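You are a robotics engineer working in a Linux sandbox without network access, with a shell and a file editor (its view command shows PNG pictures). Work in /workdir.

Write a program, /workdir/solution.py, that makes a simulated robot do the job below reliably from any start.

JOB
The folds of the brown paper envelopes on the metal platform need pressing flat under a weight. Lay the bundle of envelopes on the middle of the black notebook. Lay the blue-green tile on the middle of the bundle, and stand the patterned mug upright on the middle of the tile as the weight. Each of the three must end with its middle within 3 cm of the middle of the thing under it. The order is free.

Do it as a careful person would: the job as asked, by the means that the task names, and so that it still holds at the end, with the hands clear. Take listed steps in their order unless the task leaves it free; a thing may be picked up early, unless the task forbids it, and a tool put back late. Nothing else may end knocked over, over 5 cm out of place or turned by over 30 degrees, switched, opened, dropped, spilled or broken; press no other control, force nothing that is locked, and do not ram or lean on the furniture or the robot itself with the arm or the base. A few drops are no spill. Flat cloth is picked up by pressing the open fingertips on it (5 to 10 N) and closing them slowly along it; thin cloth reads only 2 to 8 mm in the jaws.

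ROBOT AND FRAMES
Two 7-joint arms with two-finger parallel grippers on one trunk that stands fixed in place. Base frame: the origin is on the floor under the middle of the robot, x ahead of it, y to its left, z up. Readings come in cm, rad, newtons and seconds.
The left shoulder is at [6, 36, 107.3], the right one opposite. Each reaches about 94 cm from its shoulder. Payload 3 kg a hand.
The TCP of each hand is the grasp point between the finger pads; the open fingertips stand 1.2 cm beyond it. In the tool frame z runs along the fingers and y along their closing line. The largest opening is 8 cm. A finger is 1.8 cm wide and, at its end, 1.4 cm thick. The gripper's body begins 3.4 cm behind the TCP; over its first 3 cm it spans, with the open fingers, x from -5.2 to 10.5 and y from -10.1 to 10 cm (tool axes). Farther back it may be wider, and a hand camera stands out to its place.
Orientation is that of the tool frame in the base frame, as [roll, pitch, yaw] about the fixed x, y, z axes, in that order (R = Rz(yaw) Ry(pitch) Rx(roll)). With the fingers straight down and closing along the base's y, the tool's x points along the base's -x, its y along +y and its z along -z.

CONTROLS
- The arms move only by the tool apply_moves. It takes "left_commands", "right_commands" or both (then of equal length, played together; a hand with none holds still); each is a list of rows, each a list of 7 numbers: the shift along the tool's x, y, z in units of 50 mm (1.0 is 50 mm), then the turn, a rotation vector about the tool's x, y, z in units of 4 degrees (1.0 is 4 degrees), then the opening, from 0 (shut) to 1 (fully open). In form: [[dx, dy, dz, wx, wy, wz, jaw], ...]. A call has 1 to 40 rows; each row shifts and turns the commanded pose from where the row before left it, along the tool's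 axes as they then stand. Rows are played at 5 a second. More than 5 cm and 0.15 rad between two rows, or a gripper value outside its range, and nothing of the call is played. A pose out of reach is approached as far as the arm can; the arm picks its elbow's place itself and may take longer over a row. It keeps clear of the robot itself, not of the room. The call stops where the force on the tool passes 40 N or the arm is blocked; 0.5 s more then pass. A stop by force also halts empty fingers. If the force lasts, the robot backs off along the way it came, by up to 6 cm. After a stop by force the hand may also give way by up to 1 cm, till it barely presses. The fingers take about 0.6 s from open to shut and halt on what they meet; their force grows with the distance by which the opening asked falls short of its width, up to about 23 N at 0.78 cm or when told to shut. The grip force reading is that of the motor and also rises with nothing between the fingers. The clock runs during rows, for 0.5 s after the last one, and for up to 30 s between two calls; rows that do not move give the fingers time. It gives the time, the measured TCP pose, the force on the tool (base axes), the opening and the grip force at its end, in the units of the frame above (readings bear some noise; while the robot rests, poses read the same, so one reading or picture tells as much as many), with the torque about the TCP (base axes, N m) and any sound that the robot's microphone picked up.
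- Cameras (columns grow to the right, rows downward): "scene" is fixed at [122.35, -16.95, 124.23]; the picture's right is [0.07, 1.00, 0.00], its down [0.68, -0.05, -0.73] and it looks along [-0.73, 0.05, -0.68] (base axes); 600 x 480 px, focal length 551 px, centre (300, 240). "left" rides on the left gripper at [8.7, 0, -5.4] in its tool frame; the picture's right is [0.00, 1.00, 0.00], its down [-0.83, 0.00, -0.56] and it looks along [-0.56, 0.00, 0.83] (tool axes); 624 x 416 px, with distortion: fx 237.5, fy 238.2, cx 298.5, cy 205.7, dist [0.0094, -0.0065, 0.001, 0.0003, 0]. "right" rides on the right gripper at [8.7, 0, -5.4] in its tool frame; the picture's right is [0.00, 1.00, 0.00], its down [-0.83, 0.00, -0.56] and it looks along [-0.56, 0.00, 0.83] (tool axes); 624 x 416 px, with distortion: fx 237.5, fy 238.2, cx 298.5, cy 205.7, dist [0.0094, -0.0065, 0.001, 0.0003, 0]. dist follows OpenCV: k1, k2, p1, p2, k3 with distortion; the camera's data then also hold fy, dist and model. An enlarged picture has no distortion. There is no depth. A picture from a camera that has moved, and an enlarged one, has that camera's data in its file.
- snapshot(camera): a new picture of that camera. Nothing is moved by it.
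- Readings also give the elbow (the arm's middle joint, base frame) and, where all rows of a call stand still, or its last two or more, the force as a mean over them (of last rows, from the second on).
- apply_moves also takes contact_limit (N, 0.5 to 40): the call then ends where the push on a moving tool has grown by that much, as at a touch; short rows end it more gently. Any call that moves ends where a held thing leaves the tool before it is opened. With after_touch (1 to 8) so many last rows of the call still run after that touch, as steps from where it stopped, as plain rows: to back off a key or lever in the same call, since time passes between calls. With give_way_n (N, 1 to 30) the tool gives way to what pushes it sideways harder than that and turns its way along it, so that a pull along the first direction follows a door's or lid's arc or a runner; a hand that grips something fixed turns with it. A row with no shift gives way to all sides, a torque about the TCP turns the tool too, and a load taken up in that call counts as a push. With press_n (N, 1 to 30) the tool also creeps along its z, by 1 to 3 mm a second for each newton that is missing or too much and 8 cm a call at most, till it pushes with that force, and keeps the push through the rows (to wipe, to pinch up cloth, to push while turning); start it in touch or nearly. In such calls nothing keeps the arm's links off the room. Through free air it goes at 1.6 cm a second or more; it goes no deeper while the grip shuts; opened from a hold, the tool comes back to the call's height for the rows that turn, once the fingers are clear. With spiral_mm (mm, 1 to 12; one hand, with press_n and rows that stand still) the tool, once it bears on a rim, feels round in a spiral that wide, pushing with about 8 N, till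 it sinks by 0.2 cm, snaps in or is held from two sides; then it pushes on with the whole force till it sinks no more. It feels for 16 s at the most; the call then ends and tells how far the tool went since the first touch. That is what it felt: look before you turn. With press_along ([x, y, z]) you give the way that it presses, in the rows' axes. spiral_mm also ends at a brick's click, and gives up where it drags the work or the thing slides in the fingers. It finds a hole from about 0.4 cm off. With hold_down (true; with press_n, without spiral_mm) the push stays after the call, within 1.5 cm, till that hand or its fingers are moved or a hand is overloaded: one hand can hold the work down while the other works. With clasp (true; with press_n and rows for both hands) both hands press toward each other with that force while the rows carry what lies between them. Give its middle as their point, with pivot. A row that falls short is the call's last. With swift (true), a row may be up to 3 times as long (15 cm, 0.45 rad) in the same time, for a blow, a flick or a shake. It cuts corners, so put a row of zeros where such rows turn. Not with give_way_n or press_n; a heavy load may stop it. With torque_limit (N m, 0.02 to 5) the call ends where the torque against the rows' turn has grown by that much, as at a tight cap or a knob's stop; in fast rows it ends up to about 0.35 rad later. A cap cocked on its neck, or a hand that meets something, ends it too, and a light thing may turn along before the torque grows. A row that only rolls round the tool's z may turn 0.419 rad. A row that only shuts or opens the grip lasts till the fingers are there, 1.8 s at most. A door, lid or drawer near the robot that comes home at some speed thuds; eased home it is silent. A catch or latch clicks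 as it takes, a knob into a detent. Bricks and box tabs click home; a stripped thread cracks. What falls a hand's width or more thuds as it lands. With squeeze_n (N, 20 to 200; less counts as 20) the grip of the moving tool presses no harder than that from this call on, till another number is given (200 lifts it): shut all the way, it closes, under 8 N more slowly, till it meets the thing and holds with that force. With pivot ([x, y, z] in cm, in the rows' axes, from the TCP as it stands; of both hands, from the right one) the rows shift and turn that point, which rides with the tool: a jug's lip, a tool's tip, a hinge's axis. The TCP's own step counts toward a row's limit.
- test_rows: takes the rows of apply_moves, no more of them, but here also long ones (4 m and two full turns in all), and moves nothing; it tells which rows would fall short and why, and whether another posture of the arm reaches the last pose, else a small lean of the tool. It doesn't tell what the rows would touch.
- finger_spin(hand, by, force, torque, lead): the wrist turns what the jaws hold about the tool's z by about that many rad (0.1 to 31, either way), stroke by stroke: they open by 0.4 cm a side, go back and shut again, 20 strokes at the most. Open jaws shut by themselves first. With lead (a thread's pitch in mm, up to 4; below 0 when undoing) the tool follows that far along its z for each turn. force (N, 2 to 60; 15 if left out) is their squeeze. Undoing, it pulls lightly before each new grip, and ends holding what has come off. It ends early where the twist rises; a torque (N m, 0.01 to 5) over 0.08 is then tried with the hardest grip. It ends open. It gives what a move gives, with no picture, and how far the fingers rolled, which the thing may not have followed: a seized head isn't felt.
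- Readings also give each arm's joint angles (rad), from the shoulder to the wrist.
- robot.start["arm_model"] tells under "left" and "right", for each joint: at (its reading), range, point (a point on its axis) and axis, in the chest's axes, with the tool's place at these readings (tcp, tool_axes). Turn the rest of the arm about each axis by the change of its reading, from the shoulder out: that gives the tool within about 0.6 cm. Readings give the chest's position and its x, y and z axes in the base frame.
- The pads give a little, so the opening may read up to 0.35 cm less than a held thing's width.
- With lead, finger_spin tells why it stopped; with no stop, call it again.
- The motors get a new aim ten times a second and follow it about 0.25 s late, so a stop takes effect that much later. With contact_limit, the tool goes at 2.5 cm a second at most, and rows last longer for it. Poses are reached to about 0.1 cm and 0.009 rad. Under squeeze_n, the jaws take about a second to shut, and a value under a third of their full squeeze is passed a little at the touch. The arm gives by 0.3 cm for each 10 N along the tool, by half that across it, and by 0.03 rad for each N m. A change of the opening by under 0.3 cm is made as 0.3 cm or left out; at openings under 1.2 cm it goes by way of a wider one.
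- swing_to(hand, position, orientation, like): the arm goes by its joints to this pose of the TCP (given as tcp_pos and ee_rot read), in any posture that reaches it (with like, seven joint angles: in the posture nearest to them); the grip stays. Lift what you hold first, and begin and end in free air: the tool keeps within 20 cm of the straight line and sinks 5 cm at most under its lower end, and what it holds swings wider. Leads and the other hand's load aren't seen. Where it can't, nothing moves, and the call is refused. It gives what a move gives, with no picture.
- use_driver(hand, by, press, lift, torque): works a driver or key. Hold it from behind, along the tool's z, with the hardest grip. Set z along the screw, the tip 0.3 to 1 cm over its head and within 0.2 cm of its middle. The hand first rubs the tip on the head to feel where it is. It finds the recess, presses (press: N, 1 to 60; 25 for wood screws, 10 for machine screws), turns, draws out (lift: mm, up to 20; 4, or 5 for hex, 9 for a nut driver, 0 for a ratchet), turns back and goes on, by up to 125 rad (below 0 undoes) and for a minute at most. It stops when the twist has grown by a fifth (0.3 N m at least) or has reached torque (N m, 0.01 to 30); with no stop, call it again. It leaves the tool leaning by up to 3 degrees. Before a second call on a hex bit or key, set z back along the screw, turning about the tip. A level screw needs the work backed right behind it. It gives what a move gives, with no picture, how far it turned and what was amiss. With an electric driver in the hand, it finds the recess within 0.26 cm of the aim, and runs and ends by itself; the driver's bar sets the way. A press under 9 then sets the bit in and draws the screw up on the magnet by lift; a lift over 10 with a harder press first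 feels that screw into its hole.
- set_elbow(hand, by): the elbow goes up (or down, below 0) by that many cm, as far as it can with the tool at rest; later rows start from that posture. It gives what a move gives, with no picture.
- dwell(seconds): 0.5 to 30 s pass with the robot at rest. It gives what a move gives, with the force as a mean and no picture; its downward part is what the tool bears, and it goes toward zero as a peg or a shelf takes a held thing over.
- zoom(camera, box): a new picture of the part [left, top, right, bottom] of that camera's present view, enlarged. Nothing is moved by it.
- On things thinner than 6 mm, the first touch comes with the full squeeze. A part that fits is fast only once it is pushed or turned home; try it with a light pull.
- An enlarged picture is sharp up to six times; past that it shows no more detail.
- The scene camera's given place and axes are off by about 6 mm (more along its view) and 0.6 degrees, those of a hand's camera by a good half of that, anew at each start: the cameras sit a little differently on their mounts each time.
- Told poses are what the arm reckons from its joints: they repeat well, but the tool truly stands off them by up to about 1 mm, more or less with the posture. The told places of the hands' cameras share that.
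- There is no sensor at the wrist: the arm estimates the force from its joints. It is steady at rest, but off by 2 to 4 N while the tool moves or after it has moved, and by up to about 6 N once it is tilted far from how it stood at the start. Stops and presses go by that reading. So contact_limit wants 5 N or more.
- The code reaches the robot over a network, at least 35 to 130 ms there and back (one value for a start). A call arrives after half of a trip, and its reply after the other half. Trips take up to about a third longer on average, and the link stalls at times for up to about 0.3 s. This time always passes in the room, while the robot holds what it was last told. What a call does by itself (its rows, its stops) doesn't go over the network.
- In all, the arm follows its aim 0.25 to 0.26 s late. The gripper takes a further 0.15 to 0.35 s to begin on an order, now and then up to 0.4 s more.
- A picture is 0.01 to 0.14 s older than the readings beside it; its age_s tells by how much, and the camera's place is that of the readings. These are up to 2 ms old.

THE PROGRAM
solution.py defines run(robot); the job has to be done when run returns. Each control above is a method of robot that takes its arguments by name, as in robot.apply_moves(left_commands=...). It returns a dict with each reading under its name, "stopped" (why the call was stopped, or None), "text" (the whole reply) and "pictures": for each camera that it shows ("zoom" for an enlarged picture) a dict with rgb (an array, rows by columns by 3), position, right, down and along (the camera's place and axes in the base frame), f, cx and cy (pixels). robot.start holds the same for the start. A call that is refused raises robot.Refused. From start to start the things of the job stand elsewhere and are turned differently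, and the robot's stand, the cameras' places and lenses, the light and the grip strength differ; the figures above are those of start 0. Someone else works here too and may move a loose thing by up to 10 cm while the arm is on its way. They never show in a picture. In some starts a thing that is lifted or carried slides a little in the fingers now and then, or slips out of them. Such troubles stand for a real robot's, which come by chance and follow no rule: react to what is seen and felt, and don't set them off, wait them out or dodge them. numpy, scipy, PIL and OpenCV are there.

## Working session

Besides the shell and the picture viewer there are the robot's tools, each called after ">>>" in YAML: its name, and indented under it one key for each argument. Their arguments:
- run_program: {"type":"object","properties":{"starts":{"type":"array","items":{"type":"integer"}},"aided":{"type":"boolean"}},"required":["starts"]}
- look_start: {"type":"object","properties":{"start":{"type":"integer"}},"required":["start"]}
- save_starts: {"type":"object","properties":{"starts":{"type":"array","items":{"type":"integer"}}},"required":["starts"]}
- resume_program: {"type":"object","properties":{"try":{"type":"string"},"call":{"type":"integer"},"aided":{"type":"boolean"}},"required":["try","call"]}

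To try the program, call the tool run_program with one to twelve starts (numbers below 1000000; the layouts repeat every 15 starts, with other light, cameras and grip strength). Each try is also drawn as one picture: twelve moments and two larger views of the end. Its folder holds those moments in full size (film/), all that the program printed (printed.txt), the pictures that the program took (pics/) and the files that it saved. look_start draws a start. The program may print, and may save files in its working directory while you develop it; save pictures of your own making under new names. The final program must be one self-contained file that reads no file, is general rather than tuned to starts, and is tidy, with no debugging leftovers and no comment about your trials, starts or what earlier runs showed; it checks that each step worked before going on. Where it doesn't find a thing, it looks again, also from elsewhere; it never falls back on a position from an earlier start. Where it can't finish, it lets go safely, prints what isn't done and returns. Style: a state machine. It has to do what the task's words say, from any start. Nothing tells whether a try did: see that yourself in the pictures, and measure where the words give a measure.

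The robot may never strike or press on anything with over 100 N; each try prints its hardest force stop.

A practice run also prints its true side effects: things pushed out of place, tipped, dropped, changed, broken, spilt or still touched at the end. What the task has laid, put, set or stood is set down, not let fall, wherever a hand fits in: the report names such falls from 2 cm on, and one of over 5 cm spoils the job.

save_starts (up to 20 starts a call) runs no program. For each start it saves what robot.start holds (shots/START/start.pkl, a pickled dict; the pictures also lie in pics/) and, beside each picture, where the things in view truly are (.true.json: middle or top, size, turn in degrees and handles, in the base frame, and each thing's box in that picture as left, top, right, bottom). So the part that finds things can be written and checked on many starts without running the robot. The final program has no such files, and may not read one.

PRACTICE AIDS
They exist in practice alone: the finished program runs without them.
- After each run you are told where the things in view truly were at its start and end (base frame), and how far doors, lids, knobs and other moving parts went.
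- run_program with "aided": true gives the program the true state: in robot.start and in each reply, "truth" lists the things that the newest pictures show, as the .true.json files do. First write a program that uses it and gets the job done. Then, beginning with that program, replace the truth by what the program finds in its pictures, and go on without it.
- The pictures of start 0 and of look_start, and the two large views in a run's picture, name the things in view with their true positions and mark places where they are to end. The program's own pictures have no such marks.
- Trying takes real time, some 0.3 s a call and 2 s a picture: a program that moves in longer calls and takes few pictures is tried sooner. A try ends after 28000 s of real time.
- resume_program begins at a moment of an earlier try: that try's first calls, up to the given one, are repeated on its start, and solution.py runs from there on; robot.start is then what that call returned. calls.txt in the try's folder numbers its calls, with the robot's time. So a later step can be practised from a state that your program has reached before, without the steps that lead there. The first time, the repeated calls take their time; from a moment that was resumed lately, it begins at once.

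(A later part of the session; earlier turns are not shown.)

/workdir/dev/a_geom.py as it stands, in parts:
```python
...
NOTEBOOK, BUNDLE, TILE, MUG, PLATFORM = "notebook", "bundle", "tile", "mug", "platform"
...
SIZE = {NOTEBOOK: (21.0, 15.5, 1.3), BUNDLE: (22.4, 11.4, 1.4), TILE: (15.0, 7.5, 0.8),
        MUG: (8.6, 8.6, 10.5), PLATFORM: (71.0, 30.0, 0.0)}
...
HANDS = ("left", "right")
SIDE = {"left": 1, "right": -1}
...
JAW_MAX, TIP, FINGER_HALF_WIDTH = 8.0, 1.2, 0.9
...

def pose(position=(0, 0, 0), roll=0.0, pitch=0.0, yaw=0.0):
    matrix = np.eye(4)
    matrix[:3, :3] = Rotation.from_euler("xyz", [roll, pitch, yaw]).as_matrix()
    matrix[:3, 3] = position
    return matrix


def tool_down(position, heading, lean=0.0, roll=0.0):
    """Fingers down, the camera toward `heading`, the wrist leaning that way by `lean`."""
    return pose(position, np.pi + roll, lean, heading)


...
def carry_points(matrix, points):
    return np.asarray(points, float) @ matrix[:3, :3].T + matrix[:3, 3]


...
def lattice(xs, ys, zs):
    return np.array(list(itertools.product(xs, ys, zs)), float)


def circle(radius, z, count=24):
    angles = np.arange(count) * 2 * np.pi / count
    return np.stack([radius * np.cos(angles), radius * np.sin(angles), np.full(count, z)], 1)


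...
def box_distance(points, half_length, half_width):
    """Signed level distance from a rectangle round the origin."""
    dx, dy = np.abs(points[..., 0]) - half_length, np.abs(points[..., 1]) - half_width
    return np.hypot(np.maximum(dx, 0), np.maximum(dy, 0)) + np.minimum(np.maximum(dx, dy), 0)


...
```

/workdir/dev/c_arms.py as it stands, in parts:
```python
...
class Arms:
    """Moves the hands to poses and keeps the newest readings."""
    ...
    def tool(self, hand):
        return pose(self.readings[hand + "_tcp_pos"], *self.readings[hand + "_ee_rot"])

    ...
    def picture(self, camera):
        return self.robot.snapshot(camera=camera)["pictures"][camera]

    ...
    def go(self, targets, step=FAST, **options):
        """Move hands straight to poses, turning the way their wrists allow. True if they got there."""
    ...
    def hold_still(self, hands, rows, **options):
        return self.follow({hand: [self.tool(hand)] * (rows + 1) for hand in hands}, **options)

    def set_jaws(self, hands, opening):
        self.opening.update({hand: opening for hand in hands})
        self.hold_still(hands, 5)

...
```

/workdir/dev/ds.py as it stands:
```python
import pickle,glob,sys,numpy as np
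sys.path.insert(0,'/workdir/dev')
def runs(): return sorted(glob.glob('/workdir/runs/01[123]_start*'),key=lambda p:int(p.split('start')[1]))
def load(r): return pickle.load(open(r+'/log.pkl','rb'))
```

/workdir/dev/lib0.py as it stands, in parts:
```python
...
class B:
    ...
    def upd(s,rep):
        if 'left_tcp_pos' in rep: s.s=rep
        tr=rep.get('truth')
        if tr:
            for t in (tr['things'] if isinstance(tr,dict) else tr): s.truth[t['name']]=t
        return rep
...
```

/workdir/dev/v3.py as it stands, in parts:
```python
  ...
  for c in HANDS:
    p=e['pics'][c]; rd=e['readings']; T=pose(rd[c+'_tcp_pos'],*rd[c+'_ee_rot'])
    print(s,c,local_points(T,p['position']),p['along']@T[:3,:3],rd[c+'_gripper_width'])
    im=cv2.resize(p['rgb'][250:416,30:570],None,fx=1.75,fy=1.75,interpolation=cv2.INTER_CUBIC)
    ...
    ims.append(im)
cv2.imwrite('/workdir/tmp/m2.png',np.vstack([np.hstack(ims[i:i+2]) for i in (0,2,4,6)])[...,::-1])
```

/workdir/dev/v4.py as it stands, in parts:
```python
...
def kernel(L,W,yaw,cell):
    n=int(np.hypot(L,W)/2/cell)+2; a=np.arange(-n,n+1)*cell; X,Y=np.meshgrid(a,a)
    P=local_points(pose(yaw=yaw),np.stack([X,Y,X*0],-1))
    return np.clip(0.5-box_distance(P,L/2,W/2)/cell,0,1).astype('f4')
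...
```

View /workdir/tmp/m1.png

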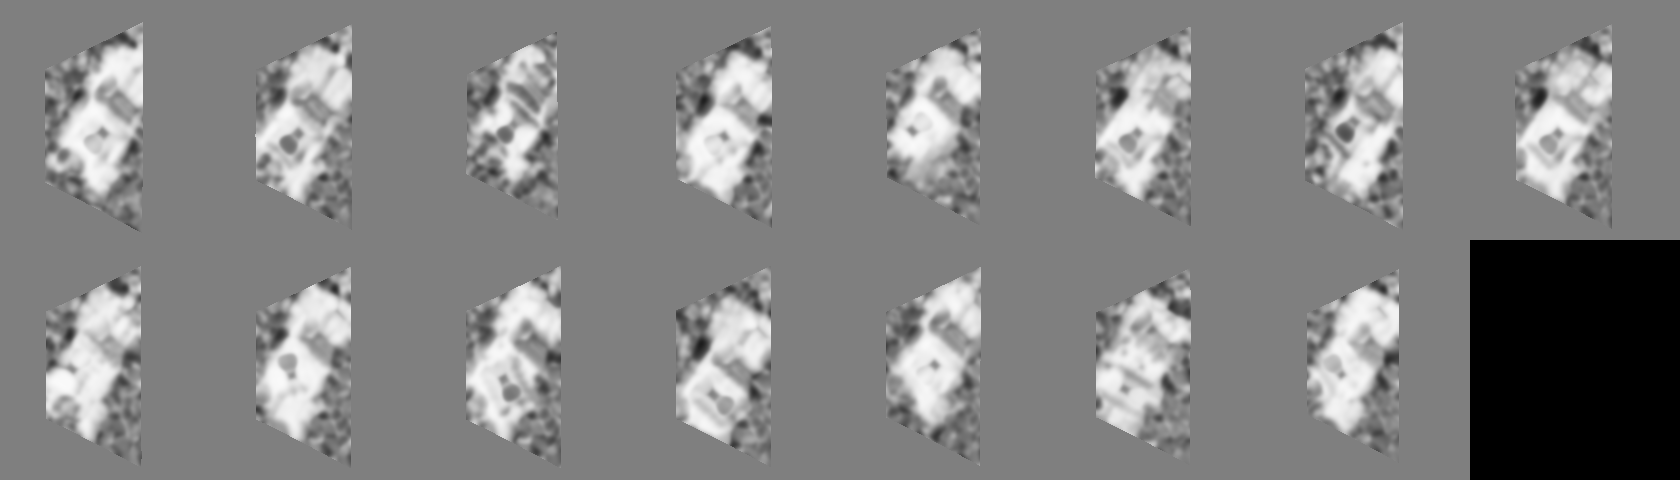

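```bash
cd /workdir && cat dev/a_geom.py dev/c_arms.py > solution.py && cat >> solution.py <<'E'
import pickle
def run(robot):
    arms=Arms(robot); out=[]
    arms.go({hand: tool_down((48, 20 * SIDE[hand], 100), np.pi, -0.2) for hand in HANDS})
    for o in (8,1.0,8):
        arms.set_jaws(HANDS,o)
        arms.hold_still(HANDS,2)
        out.append(dict(pics={h:arms.picture(h) for h in HANDS},readings={k:v for k,v in arms.readings.items() if k not in('pictures','truth')}))
    pickle.dump(out,open('cal.pkl','wb'))
E
```

```text
(no output)
```

>>> run_program:
  starts: [0,1,2,3,4,5,6,7]
  aided: true

```text
start 0: the program ran to its end; ended at 13 s after 13 calls; force stops 0; side effects: none; picture: runs/014_start0/film.png
truly, at the start (base frame, cm): bundle of envelopes middle [64.3, -8.5, 57.5], turned 45.0 degrees; notebook middle [53.7, 8.4, 57.5], turned 45.0 degrees; glazed tile middle [78.7, -24.9, 57.2], turned 45.0 degrees; patterned mug middle [40.2, 21.9, 62.1], turned 127.0 degrees
truly, at the end (base frame, cm): bundle of envelopes middle [64.3, -8.5, 57.5], turned 45.0 degrees; notebook middle [53.7, 8.4, 57.5], turned 45.0 degrees; glazed tile middle [78.7, -24.9, 57.2], turned 45.0 degrees; patterned mug middle [40.2, 21.9, 62.1], turned 127.0 degrees

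start 1: the program ran to its end; ended at 11 s after 13 calls; force stops 0; side effects: none; picture: runs/014_start1/film.png
truly, at the start (base frame, cm): bundle of envelopes middle [56.9, -7.6, 57.5], turned 45.0 degrees; notebook middle [46.6, 8.5, 57.5], turned 45.0 degrees; glazed tile middle [74.0, -24.7, 57.2], turned 45.0 degrees; patterned mug middle [35.9, 24.0, 62.1], turned 127.0 degrees
truly, at the end (base frame, cm): bundle of envelopes middle [56.9, -7.6, 57.5], turned 45.0 degrees; notebook middle [46.6, 8.5, 57.5], turned 45.0 degrees; glazed tile middle [74.0, -24.7, 57.2], turned 45.0 degrees; patterned mug middle [35.9, 24.0, 62.1], turned 127.0 degrees

start 2: the program ran to its end; ended at 12 s after 13 calls; force stops 0; side effects: none; picture: runs/014_start2/film.png
truly, at the start (base frame, cm): bundle of envelopes middle [61.1, -15.5, 57.5], turned 45.0 degrees; notebook middle [50.1, 4.9, 57.5], turned 45.0 degrees; glazed tile middle [70.8, -27.2, 57.2], turned 45.0 degrees; patterned mug middle [39.8, 19.8, 62.1], turned 127.0 degrees
truly, at the end (base frame, cm): bundle of envelopes middle [61.1, -15.5, 57.5], turned 45.0 degrees; notebook middle [50.1, 4.9, 57.5], turned 45.0 degrees; glazed tile middle [70.8, -27.2, 57.2], turned 45.0 degrees; patterned mug middle [39.8, 19.8, 62.1], turned 127.0 degrees

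start 3: the program ran to its end; ended at 13 s after 13 calls; force stops 0; side effects: none; picture: runs/014_start3/film.png
truly, at the start (base frame, cm): bundle of envelopes middle [62.6, -5.4, 57.5], turned 45.0 degrees; notebook middle [49.4, 9.9, 57.5], turned 57.0 degrees; glazed tile middle [75.2, -21.9, 57.2], turned 45.0 degrees; patterned mug middle [31.1, 23.7, 62.1], turned 127.0 degrees
truly, at the end (base frame, cm): bundle of envelopes middle [62.6, -5.4, 57.5], turned 45.0 degrees; notebook middle [49.4, 9.9, 57.5], turned 57.0 degrees; glazed tile middle [75.2, -21.9, 57.2], turned 45.0 degrees; patterned mug middle [31.1, 23.7, 62.1], turned 127.0 degrees

start 4: the program ran to its end; ended at 13 s after 13 calls; force stops 0; side effects: none; picture: runs/014_start4/film.png
truly, at the start (base frame, cm): bundle of envelopes middle [60.2, -8.2, 57.5], turned 45.0 degrees; notebook middle [43.9, 4.2, 57.5], turned -134.0 degrees; glazed tile middle [69.3, -25.5, 57.2], turned 45.0 degrees; patterned mug middle [31.8, 19.2, 62.1], turned 127.0 degrees
truly, at the end (base frame, cm): bundle of envelopes middle [60.2, -8.2, 57.5], turned 45.0 degrees; notebook middle [43.9, 4.2, 57.5], turned -134.0 degrees; glazed tile middle [69.3, -25.5, 57.2], turned 45.0 degrees; patterned mug middle [31.8, 19.2, 62.1], turned 127.0 degrees

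start 5: the program ran to its end; ended at 12 s after 13 calls; force stops 0; side effects: none; picture: runs/014_start5/film.png
truly, at the start (base frame, cm): bundle of envelopes middle [62.4, -12.3, 57.5], turned 45.0 degrees; notebook middle [46.6, 8.5, 57.5], turned 45.0 degrees; glazed tile middle [71.8, -21.0, 57.2], turned 45.0 degrees; patterned mug middle [34.5, 22.4, 62.1], turned 127.0 degrees
truly, at the end (base frame, cm): bundle of envelopes middle [62.4, -12.3, 57.5], turned 45.0 degrees; notebook middle [46.6, 8.5, 57.5], turned 45.0 degrees; glazed tile middle [71.8, -21.0, 57.2], turned 45.0 degrees; patterned mug middle [34.5, 22.4, 62.1], turned 127.0 degrees

start 6: the program ran to its end; ended at 13 s after 13 calls; force stops 0; side effects: none; picture: runs/014_start6/film.png
truly, at the start (base frame, cm): bundle of envelopes middle [63.0, -9.4, 57.5], turned 45.0 degrees; notebook middle [49.8, 2.7, 57.5], turned 42.0 degrees; glazed tile middle [75.7, -24.2, 57.2], turned 45.0 degrees; patterned mug middle [34.8, 17.9, 62.1], turned 127.0 degrees
truly, at the end (base frame, cm): bundle of envelopes middle [63.0, -9.4, 57.5], turned 45.0 degrees; notebook middle [49.8, 2.7, 57.5], turned 42.0 degrees; glazed tile middle [75.7, -24.2, 57.2], turned 45.0 degrees; patterned mug middle [34.8, 17.9, 62.1], turned 127.0 degrees

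start 7: the program ran to its end; ended at 13 s after 13 calls; force stops 0; side effects: none; picture: runs/014_start7/film.png
truly, at the start (base frame, cm): bundle of envelopes middle [57.7, -9.3, 57.5], turned 45.0 degrees; notebook middle [46.6, 8.5, 57.5], turned 45.0 degrees; glazed tile middle [66.9, -20.3, 57.2], turned 45.0 degrees; patterned mug middle [27.5, 19.0, 62.1], turned 127.0 degrees; hop-up platform middle [51.6, -1.4, 28.4], turned -59.0 degrees
truly, at the end (base frame, cm): bundle of envelopes middle [57.7, -9.3, 57.5], turned 45.0 degrees; notebook middle [46.6, 8.5, 57.5], turned 45.0 degrees; glazed tile middle [66.9, -20.3, 57.2], turned 45.0 degrees; patterned mug middle [27.5, 19.0, 62.1], turned 127.0 degrees
```

>>> run_program:
  starts: [8,9,10,11,12,13,14]
  aided: true

```text
start 8: the program ran to its end; ended at 12 s after 13 calls; force stops 0; side effects: none; picture: runs/015_start8/film.png
truly, at the start (base frame, cm): bundle of envelopes middle [61.0, -7.2, 57.5], turned 45.0 degrees; notebook middle [43.2, 2.2, 57.5], turned -142.0 degrees; glazed tile middle [73.3, -23.7, 57.2], turned 45.0 degrees; patterned mug middle [38.0, 25.2, 62.1], turned 127.0 degrees
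truly, at the end (base frame, cm): bundle of envelopes middle [61.0, -7.2, 57.5], turned 45.0 degrees; notebook middle [43.2, 2.2, 57.5], turned -142.0 degrees; glazed tile middle [73.3, -23.7, 57.2], turned 45.0 degrees; patterned mug middle [38.0, 25.2, 62.1], turned 127.0 degrees

start 9: the program ran to its end; ended at 12 s after 13 calls; force stops 0; side effects: none; picture: runs/015_start9/film.png
truly, at the start (base frame, cm): bundle of envelopes middle [60.5, -8.2, 57.5], turned 45.0 degrees; notebook middle [44.9, 4.4, 57.5], turned 165.0 degrees; glazed tile middle [70.4, -23.1, 57.2], turned 45.0 degrees; patterned mug middle [29.2, 18.2, 62.1], turned 127.0 degrees
truly, at the end (base frame, cm): bundle of envelopes middle [60.5, -8.2, 57.5], turned 45.0 degrees; notebook middle [44.9, 4.4, 57.5], turned 165.0 degrees; glazed tile middle [70.4, -23.1, 57.2], turned 45.0 degrees; patterned mug middle [29.2, 18.2, 62.1], turned 127.0 degrees

start 10: the program ran to its end; ended at 11 s after 13 calls; force stops 0; side effects: none; picture: runs/015_start10/film.png
truly, at the start (base frame, cm): bundle of envelopes middle [63.0, -6.9, 57.5], turned 45.0 degrees; notebook middle [48.8, 12.6, 57.5], turned -27.0 degrees; glazed tile middle [71.0, -27.5, 57.2], turned 45.0 degrees; patterned mug middle [32.9, 23.1, 62.1], turned 127.0 degrees
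truly, at the end (base frame, cm): bundle of envelopes middle [63.0, -6.9, 57.5], turned 45.0 degrees; notebook middle [48.8, 12.6, 57.5], turned -27.0 degrees; glazed tile middle [71.0, -27.5, 57.2], turned 45.0 degrees; patterned mug middle [32.9, 23.1, 62.1], turned 127.0 degrees

start 11: the program ran to its end; ended at 12 s after 13 calls; force stops 0; side effects: none; picture: runs/015_start11/film.png
truly, at the start (base frame, cm): bundle of envelopes middle [58.5, 4.2, 57.5], turned 45.0 degrees; notebook middle [48.5, 19.3, 57.5], turned -48.0 degrees; glazed tile middle [70.6, -14.0, 57.2], turned 45.0 degrees; patterned mug middle [28.6, 23.8, 62.1], turned 127.0 degrees
truly, at the end (base frame, cm): bundle of envelopes middle [58.5, 4.2, 57.5], turned 45.0 degrees; notebook middle [48.5, 19.3, 57.5], turned -48.0 degrees; glazed tile middle [70.6, -14.0, 57.2], turned 45.0 degrees; patterned mug middle [28.6, 23.8, 62.1], turned 127.0 degrees

start 12: the program ran to its end; ended at 12 s after 13 calls; force stops 0; side effects: none; picture: runs/015_start12/film.png
truly, at the start (base frame, cm): bundle of envelopes middle [61.5, -12.8, 57.5], turned 45.0 degrees; notebook middle [50.1, 4.9, 57.5], turned 45.0 degrees; glazed tile middle [74.3, -26.9, 57.2], turned 45.0 degrees; patterned mug middle [36.4, 17.4, 62.1], turned 127.0 degrees; hop-up platform middle [55.1, -5.0, 28.4], turned -60.0 degrees
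truly, at the end (base frame, cm): bundle of envelopes middle [61.5, -12.8, 57.5], turned 45.0 degrees; notebook middle [50.1, 4.9, 57.5], turned 45.0 degrees; glazed tile middle [74.3, -26.9, 57.2], turned 45.0 degrees; patterned mug middle [36.4, 17.4, 62.1], turned 127.0 degrees

start 13: the program ran to its end; ended at 12 s after 13 calls; force stops 0; side effects: none; picture: runs/015_start13/film.png
truly, at the start (base frame, cm): bundle of envelopes middle [58.0, -11.1, 57.5], turned 45.0 degrees; notebook middle [45.3, 16.9, 57.5], turned -60.0 degrees; glazed tile middle [67.0, -23.5, 57.2], turned 45.0 degrees; patterned mug middle [25.8, 23.2, 62.1], turned 127.0 degrees
truly, at the end (base frame, cm): bundle of envelopes middle [58.0, -11.1, 57.5], turned 45.0 degrees; notebook middle [45.3, 16.9, 57.5], turned -60.0 degrees; glazed tile middle [67.0, -23.5, 57.2], turned 45.0 degrees; patterned mug middle [25.8, 23.2, 62.1], turned 127.0 degrees

start 14: the program ran to its end; ended at 13 s after 13 calls; force stops 0; side effects: none; picture: runs/015_start14/film.png
truly, at the start (base frame, cm): bundle of envelopes middle [62.2, -5.4, 57.5], turned 45.0 degrees; notebook middle [44.2, 4.9, 57.5], turned 144.0 degrees; glazed tile middle [67.1, -23.9, 57.2], turned 45.0 degrees; patterned mug middle [30.4, 15.8, 62.1], turned 127.0 degrees
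truly, at the end (base frame, cm): bundle of envelopes middle [62.2, -5.4, 57.5], turned 45.0 degrees; notebook middle [44.2, 4.9, 57.5], turned 144.0 degrees; glazed tile middle [67.1, -23.9, 57.2], turned 45.0 degrees; patterned mug middle [30.4, 15.8, 62.1], turned 127.0 degrees
```

```bash
cd /workdir && cat >> dev/ds.py <<'E'
def cal(s): return pickle.load(open(glob.glob(f'/workdir/runs/01[45]_start{s}')[0]+'/cal.pkl','rb'))
E
cat > dev/v5.py <<'E'
import sys,time; sys.path.insert(0,'/workdir/dev')
from a_geom import *
import ds, vz, pickle
ims=[]
for s in (0,5,7,11):
  C=ds.cal(s)
  for c in HANDS:
    a,b=[np.log(cv2.GaussianBlur(C[i]['pics'][c]['rgb'].astype('f4'),(0,0),.7)+8) for i in (1,2)]
    d=a-b; print(np.median(d,axis=(0,1)),C[1]['readings'][c+'_gripper_width'],C[2]['readings'][c+'_gripper_width'])
    d=np.linalg.norm(d-np.median(d,axis=(0,1)),axis=2)
    im=np.hstack([(d[250:416,130:470,None].repeat(3,2)*150).clip(0,255).astype('u1'),C[1]['pics'][c]['rgb'][250:416,220:380]])
    ims.append(cv2.resize(im,None,fx=1.9,fy=1.9,interpolation=cv2.INTER_CUBIC))
cv2.imwrite('/workdir/tmp/m2.png',np.vstack([np.hstack(ims[i:i+2]) for i in (0,2,4,6)])[...,::-1])
E
python3 dev/v5.py
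```

```text
[0.09456801 0.0960722  0.09926367] 0.99 8.02
[-0.02695465 -0.02730715 -0.02804852] 0.91 7.98
[0.01111174 0.0112927  0.01178694] 1.0 7.99
[-0.03587651 -0.03708076 -0.03857565] 1.04 7.99
[0.0206542  0.02099323 0.02171993] 1.0 7.99
[-0.0141573  -0.01440716 -0.01504278] 1.0 7.99
[-0.01082802 -0.01129889 -0.01140487] 1.02 8.0
[-0.10234451 -0.10366631 -0.10681868] 0.96 8.0
```

View /workdir/tmp/m2.png

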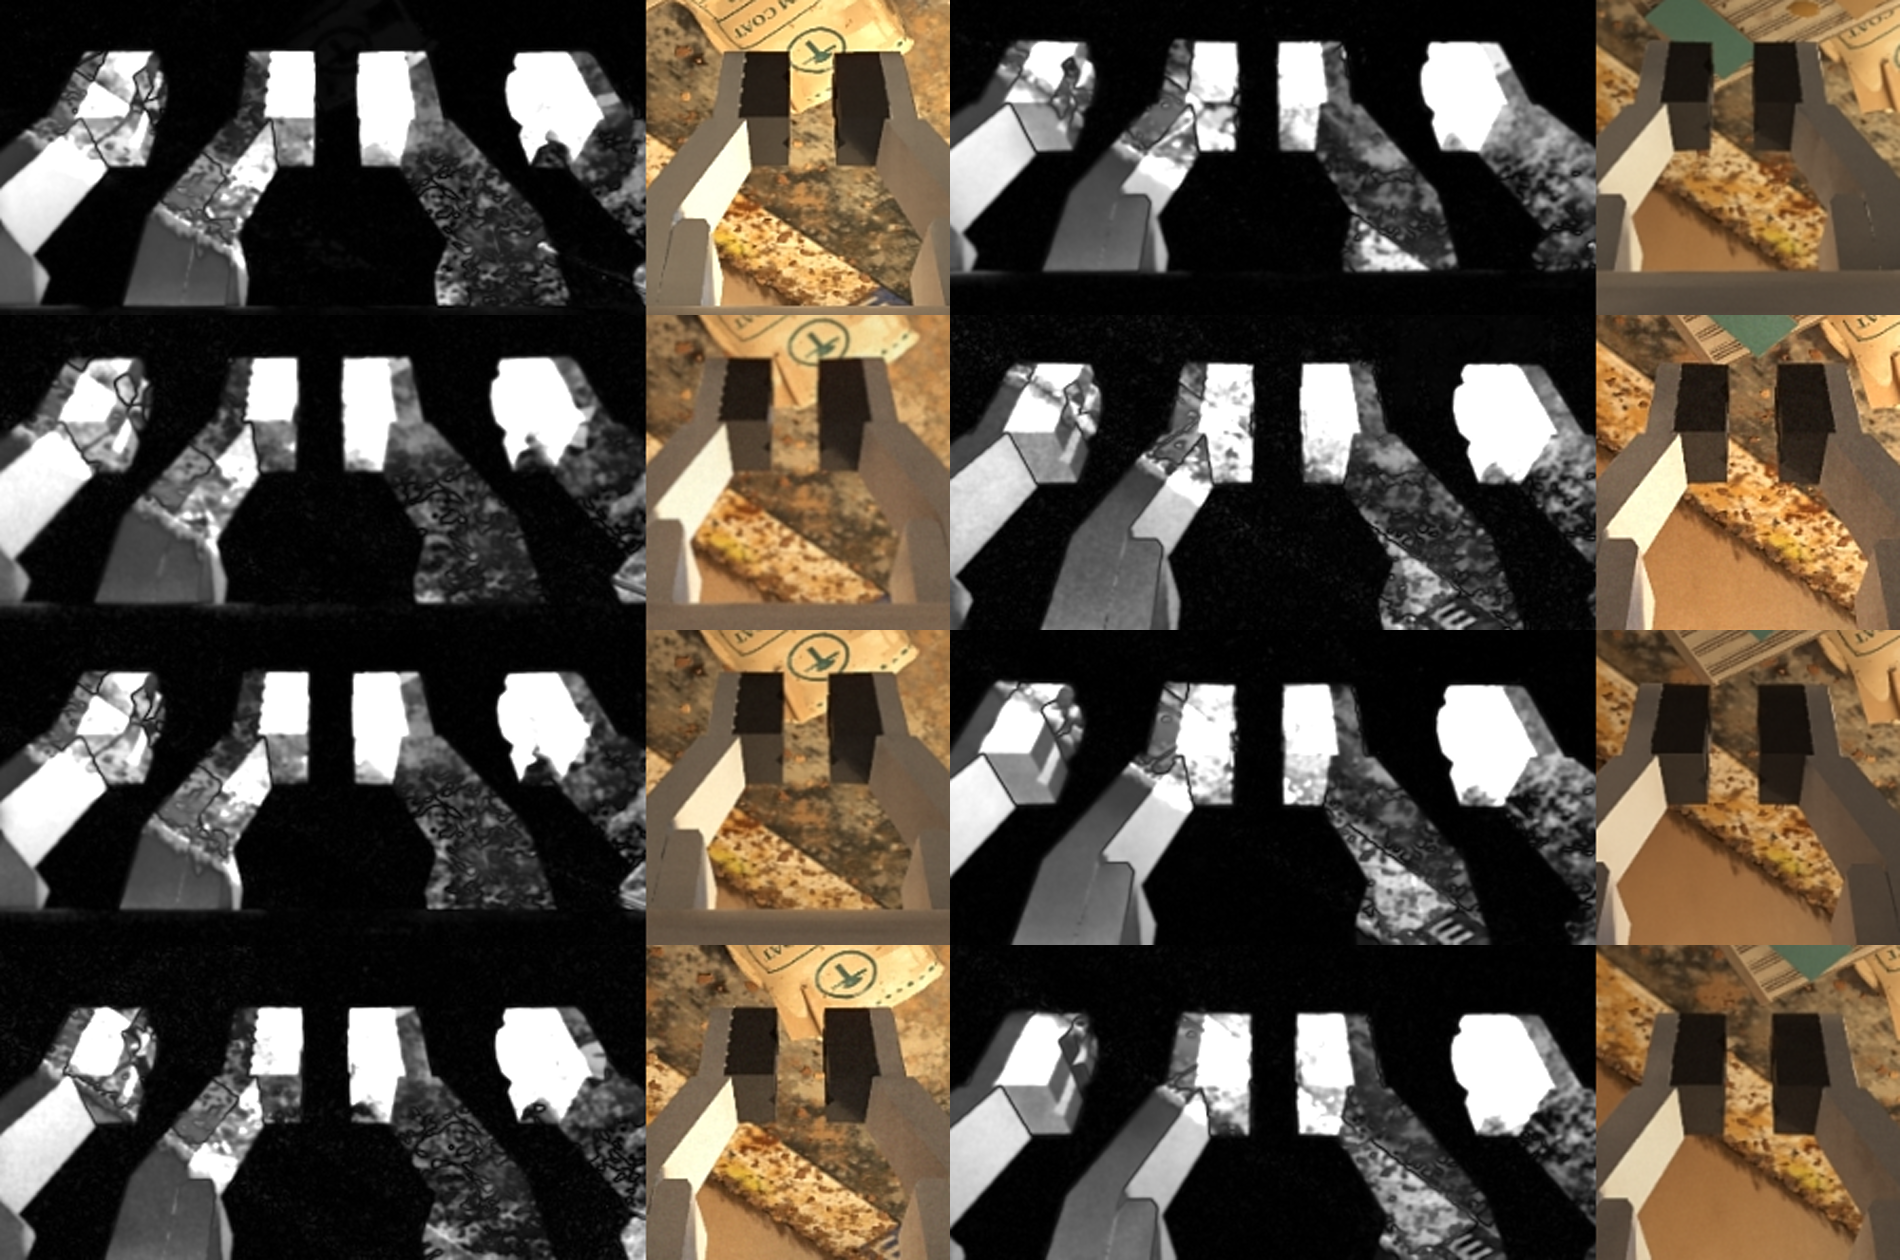

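```bash
cd /workdir && cat > dev/b_eyes.py <<'E'


# ---------------------------------------------------------------- seeing

RIM_RADIUS, HANDLE_RADIUS = 4.05, 0.55
HANDLE_LINE = np.array([[4.6, 0, 8.6], [6.6, 0, 8.6], [7.5, 0, 7.8], [7.65, 0, 6.0], [7.55, 0, 3.8], [6.7, 0, 2.9],
                        [4.6, 0, 2.1]])
WRIST = lattice(np.linspace(-7, 7, 4), np.linspace(-7, 7, 4), (-10, -17, -24, -31))
PAD_BACK = -0.5


class View:
    """A picture of a hand's camera, and where the points of the base frame lie in it."""

    def __init__(self, picture, offset=0.0):
        self.picture = picture
        self.position = picture["position"] + offset
        self.axes = np.array([picture["right"], picture["down"], picture["along"]])
        self.colour = np.log(cv2.GaussianBlur(picture["rgb"].astype(np.float32), (0, 0), 0.7) + 4)
        self.free = np.ones(self.colour.shape[:2], np.float32)  # 0 where something is in the way
        self.likeness = {}

    def pixels(self, points):
        own = (points - self.position) @ self.axes.T
        x, y = np.moveaxis(own[..., :2] / np.maximum(own[..., 2:], 0.01), -1, 0)
        k1, k2, p1, p2, k3 = self.picture["dist"]
        square = np.minimum(x * x + y * y, 4.0)
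        gain = 1 + square * (k1 + square * (k2 + square * k3))
        x, y = x * gain + 2 * p1 * x * y + p2 * (square + 2 * x * x), y * gain + 2 * p2 * x * y + p1 * (square + 2 * y * y)
        return np.stack([self.picture["cx"] + self.picture["f"] * x, self.picture["cy"] + self.picture["fy"] * y], -1)

    def sample(self, image, points):
        """The image's values at a 2-D array of points, and which of them are in plain sight."""
        pixels = self.pixels(points).clip(-9, 9999).astype(np.float32)
        return (cv2.remap(image, pixels, None, cv2.INTER_LINEAR, borderMode=cv2.BORDER_REPLICATE),
                cv2.remap(self.free, pixels, None, cv2.INTER_LINEAR) > 0.99)

    def distance(self, points):
        return np.linalg.norm(points - self.position, axis=-1)

    def hide(self, points, margin):
        """Leave out what lies behind the hull of these points, and a margin in pixels round it."""
        points = points[(points - self.position) @ self.axes[2] > 1.0]
        if len(points):
            hull = cv2.convexHull(self.pixels(points).round().astype(np.int32))
            cv2.fillConvexPoly(self.free, hull, 0)
            cv2.polylines(self.free, [hull], True, 0, 2 * margin)

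    def rate_colours(self, platform):
        """Rate each pixel from -1 to 1 for each flat thing, by its colour beside that of the platform."""
        colours, seen = self.sample(self.colour, plane(platform, *SIZE[PLATFORM][:2], 0.5))
        if seen.mean() < 0.05:
            self.free[:] = 0
            return
        colours = colours[seen]
        bright = colours[colours[:, 1] >= np.percentile(colours[:, 1], 70)]
        red, green, blue = np.moveaxis(self.colour - np.median(bright, 0), -1, 0)
        greenness = (green - red - 0.2) / 0.2
        ratings = {TILE: greenness, BUNDLE: (red - blue - 0.23) / 0.15,
                   NOTEBOOK: np.minimum((blue - red - 0.22 * green - 0.24) / 0.14, -1.5 * greenness)}
        self.likeness = {name: rating.clip(-1, 1) for name, rating in ratings.items()}


def plane(frame, length, width, cell):
    """A grid of points round a frame's origin; its columns run along x and its rows along y."""
    xs, ys = (cell * np.arange(-int(side / 2 / cell), int(side / 2 / cell) + 1) for side in (length, width))
    return carry_points(frame, np.stack(np.broadcast_arrays(xs[None], ys[:, None], 0.0), -1))


def unit(vectors):
    return vectors / np.linalg.norm(vectors, axis=-1, keepdims=True)


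def along_line(line, spacing):
    """Points spread along a line of straight pieces, and the line's direction at each."""
    points, directions = [], []
    for start, end in zip(line, line[1:]):
        count = int(np.linalg.norm(end - start) / spacing) + 1
        points.append(start + np.outer((np.arange(count) + 0.5) / count, end - start))
        directions.append(np.tile(unit(end - start), (count, 1)))
    return np.vstack(points), np.vstack(directions)


def grain(image, floor):
    """Each pixel's edge as a complex number: twice the gradient's angle, and a strength that nears 1 over `floor`."""
    gradient = (cv2.Sobel(image, -1, 1, 0) + 1j * cv2.Sobel(image, -1, 0, 1)) / 8
    return (gradient ** 2).sum(-1) / ((np.abs(gradient) ** 2).sum(-1) + floor ** 2)


def correlate(image, kernel):
    return cv2.filter2D(image.astype(np.float32), -1, kernel.astype(np.float32), borderType=cv2.BORDER_CONSTANT)


def rectangle_kernel(name, turn, cell):
    length, width, _ = SIZE[name]
    points = plane(pose(yaw=-turn), *[np.hypot(length, width) + cell] * 2, cell)
    return np.clip(0.5 - box_distance(points, length / 2, width / 2) / cell, 0, 1) * cell ** 2


def peak(scores, grid):
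    index = np.unravel_index(scores.argmax(), scores.shape)
    return scores[index], grid[index]


def find_edges(view, image, points, directions, reach):
    """Where the image drops on the way out across an outline that runs counter-clockwise as it is seen.

    Returns the points that have a clear edge within reach, the ways out, the offsets along them and weights.
    """
    outward = unit(np.cross(directions, view.position - points))
    offsets = np.linspace(-1.25 * reach, 1.25 * reach, 61)
    profiles, seen = view.sample(image, points[:, None] + offsets[:, None] * outward[:, None])
    step = np.r_[np.ones(6), 0, -np.ones(6)] / 6
    drops = ndimage.correlate1d(profiles, step, mode="nearest") * ndimage.minimum_filter1d(seen, 13, mode="constant")
    # Of several drops, the outline's is the one with the most of the thing before it and the least after it.
    filled = np.cumsum(profiles * seen, 1) / 12
    best = (drops + np.where(drops > 0, filled - filled.max(1, keepdims=True), -np.inf)).argmax(1)
    clear = drops[np.arange(len(best)), best] > 0.6
    return points[clear], outward[clear], offsets[best[clear]], (20 / view.distance(points[clear])) ** 4


def fit_edges(edges, middle, stiffness, tolerance):
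    """The shift, and the turn about the upright through `middle`, that take an outline onto its edges."""
    points, outward, offsets, weights = (np.concatenate(part) for part in zip(*edges))
    rows = np.column_stack([outward, np.cross(points - middle, outward)[:, 2]])
    motion, trust = np.zeros(4), weights
    for _ in range(6):
        motion = np.linalg.solve(rows.T * trust @ rows + np.diag(stiffness), rows.T * trust @ offsets)
        trust = weights / (1 + ((rows @ motion - offsets) / tolerance) ** 2)
    return motion[:3], motion[3]


def mount_offset(tool, pictures, openings):
    """How far a hand's camera sits off its told place, in the tool's axes.

    What differs between two pictures with different openings are the fingers, whose places are known.
    """
    first, second = (View(picture) for picture in pictures)
    change = first.colour - second.colour
    fingers = np.minimum(np.linalg.norm(change - np.median(change, (0, 1)), axis=-1) / 0.3 - 1, 1).astype(np.float32)
    outlines = []
    for opening, side in itertools.product(openings, (1, -1)):
        front, inner = FINGER_HALF_WIDTH, opening / 2
        line = np.array([[front, inner + 1.0, TIP], [front, inner, TIP], [-front, inner, TIP],
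                         [-front, inner, PAD_BACK], [-front, inner + 0.6, PAD_BACK]]) * [1, side, 1]
        outlines.append(along_line(carry_points(tool, line[::side]), 0.1))
    points, directions = (np.vstack(part) for part in zip(*outlines))
    offset = np.zeros(3)
    for reach in (0.9, 0.5, 0.3, 0.2):
        edges = find_edges(View(pictures[0], offset), fingers, points, directions, reach)
        offset -= fit_edges([edges], tool[:3, 3], (1, 1, 1, 1e9), reach / 5)[0]
    return offset @ tool[:3, :3]
E
cat > dev/ev0.py <<'E'
import sys,time; sys.path.insert(0,'/workdir/dev')
exec(open('/workdir/dev/a_geom.py').read()+open('/workdir/dev/b_eyes.py').read())
import ds, pickle
np.set_printoptions(precision=2,suppress=True,linewidth=200)
out={}; ims=[]
for s in range(15):
    C=ds.cal(s)
    for c in HANDS:
        rd=C[2]['readings']; T=pose(rd[c+'_tcp_pos'],*rd[c+'_ee_rot'])
        ops=[C[i]['readings'][c+'_gripper_width'] for i in (1,2)]
        o=mount_offset(T,[C[i]['pics'][c] for i in (1,2)],ops); out[s,c]=o
        o2=mount_offset(T,[C[i]['pics'][c] for i in (1,0)],[C[i]['readings'][c+'_gripper_width'] for i in (1,0)])
        print(s,c,o,o2-o)
        if s in (0,5,7,11):
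            v=View(C[2]['pics'][c],T[:3,:3]@o); im=np.minimum(C[2]['pics'][c]['rgb'],C[1]['pics'][c]['rgb'])
            im=cv2.resize(im[255:355,150:450],None,fx=3,fy=3,interpolation=cv2.INTER_CUBIC)
            for op in ops:
              for side in (1,-1):
                front,inner=.9,op/2
                line = np.array([[front, inner + 1.0, TIP], [front, inner, TIP], [-front, inner, TIP],[-front, inner, PAD_BACK], [-front, inner + 0.6, PAD_BACK]]) * [1, side, 1]
                for p in v.pixels(along_line(carry_points(T,line),.2)[0]): cv2.circle(im,tuple(((p-[150,255]+.5)*3-.5).round().astype(int).tolist()),1,(0,255,0),-1)
            ims.append(im)
a=np.array(list(out.values())); print(a.mean(0),a.std(0))
pickle.dump(out,open('/workdir/tmp/mount.pkl','wb'))
cv2.imwrite('/workdir/tmp/m2.png',np.vstack([np.hstack(ims[i:i+2]) for i in (0,2,4,6)])[...,::-1])
print(repr(C[0]['pics']['left']['right'].tolist()),C[0]['pics']['left']['position'].tolist(),rd['left_tcp_pos'].tolist(),rd['left_ee_rot'].tolist())
E
python3 dev/ev0.py
```

```text
0 left [ 0.33 -0.5  -0.07] [ 0. -0. -0.]
0 right [ 0.44  0.23 -0.49] [ 0.02 -0.   -0.02]
1 left [ 0.33 -0.24  0.22] [-0.02 -0.    0.02]
1 right [ 0.28 -0.13 -0.07] [ 0. -0. -0.]
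2 left [-0.07  0.33 -0.22] [ 0.01 -0.   -0.01]
2 right [0.43 0.07 0.08] [ 0.02  0.   -0.02]
3 left [ 0.35  0.12 -0.26] [ 0. -0. -0.]
3 right [ 0.18 -0.01  0.05] [ 0.  0. -0.]
4 left [0.   0.25 0.67] [ 0.01 -0.   -0.  ]
4 right [ 0.31 -0.04  0.03] [-0.01  0.    0.  ]
5 left [ 0.01  0.17 -0.18] [-0. -0.  0.]
5 right [-0.1  -0.07  0.13] [-0.02 -0.    0.01]
6 left [ 0.46 -0.35 -0.37] [-0.  0.  0.]
6 right [-0.04  0.22  0.32] [-0.  0.  0.]
7 left [ 0.33 -0.33 -0.29] [ 0. -0. -0.]
7 right [-0.03  0.24  0.31] [ 0. -0. -0.]
8 left [ 0.39 -0.47 -0.4 ] [-0.01  0.    0.  ]
8 right [ 0.23 -0.05  0.26] [-0. -0.  0.]
9 left [ 0.53 -0.   -0.8 ] [ 0.  0. -0.]
9 right [ 0.58 -0.35 -0.5 ] [ 0.01 -0.   -0.01]
10 left [-0.33  0.05  0.23] [ 0.02 -0.   -0.01]
10 right [-0.1  -0.01  0.34] [ 0. -0.  0.]
11 left [ 0.47 -0.24  0.12] [ 0. -0. -0.]
11 right [ 0.22 -0.1   0.44] [-0.01  0.    0.01]
12 left [-0.01  0.04  0.16] [-0.02 -0.    0.01]
12 right [ 0.78 -0.26 -0.49] [ 0.   -0.   -0.01]
13 left [-0.18  0.19  0.3 ] [ 0.04  0.   -0.03]
13 right [ 0.5   0.13 -0.37] [-0. -0. -0.]
14 left [-0.29  0.27  0.69] [ 0.03 -0.   -0.02]
14 right [-0.08 -0.07  0.33] [-0.01  0.    0.01]
[ 0.2  -0.03  0.  ] [0.28 0.23 0.36]Traceback (most recent call last):
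  File "/workdir/dev/ev0.py", line 26, in <module>
    print(repr(C[0]['pics']['left']['right'].tolist()),C[0]['pics']['left']['position'].tolist(),rd['left_tcp_pos'].tolist(),rd['left_ee_rot'].tolist())
                                                                                                 ^^^^^^^^^^^^^^^^^^^^^^^^^
AttributeError: 'list' object has no attribute 'tolist'
```

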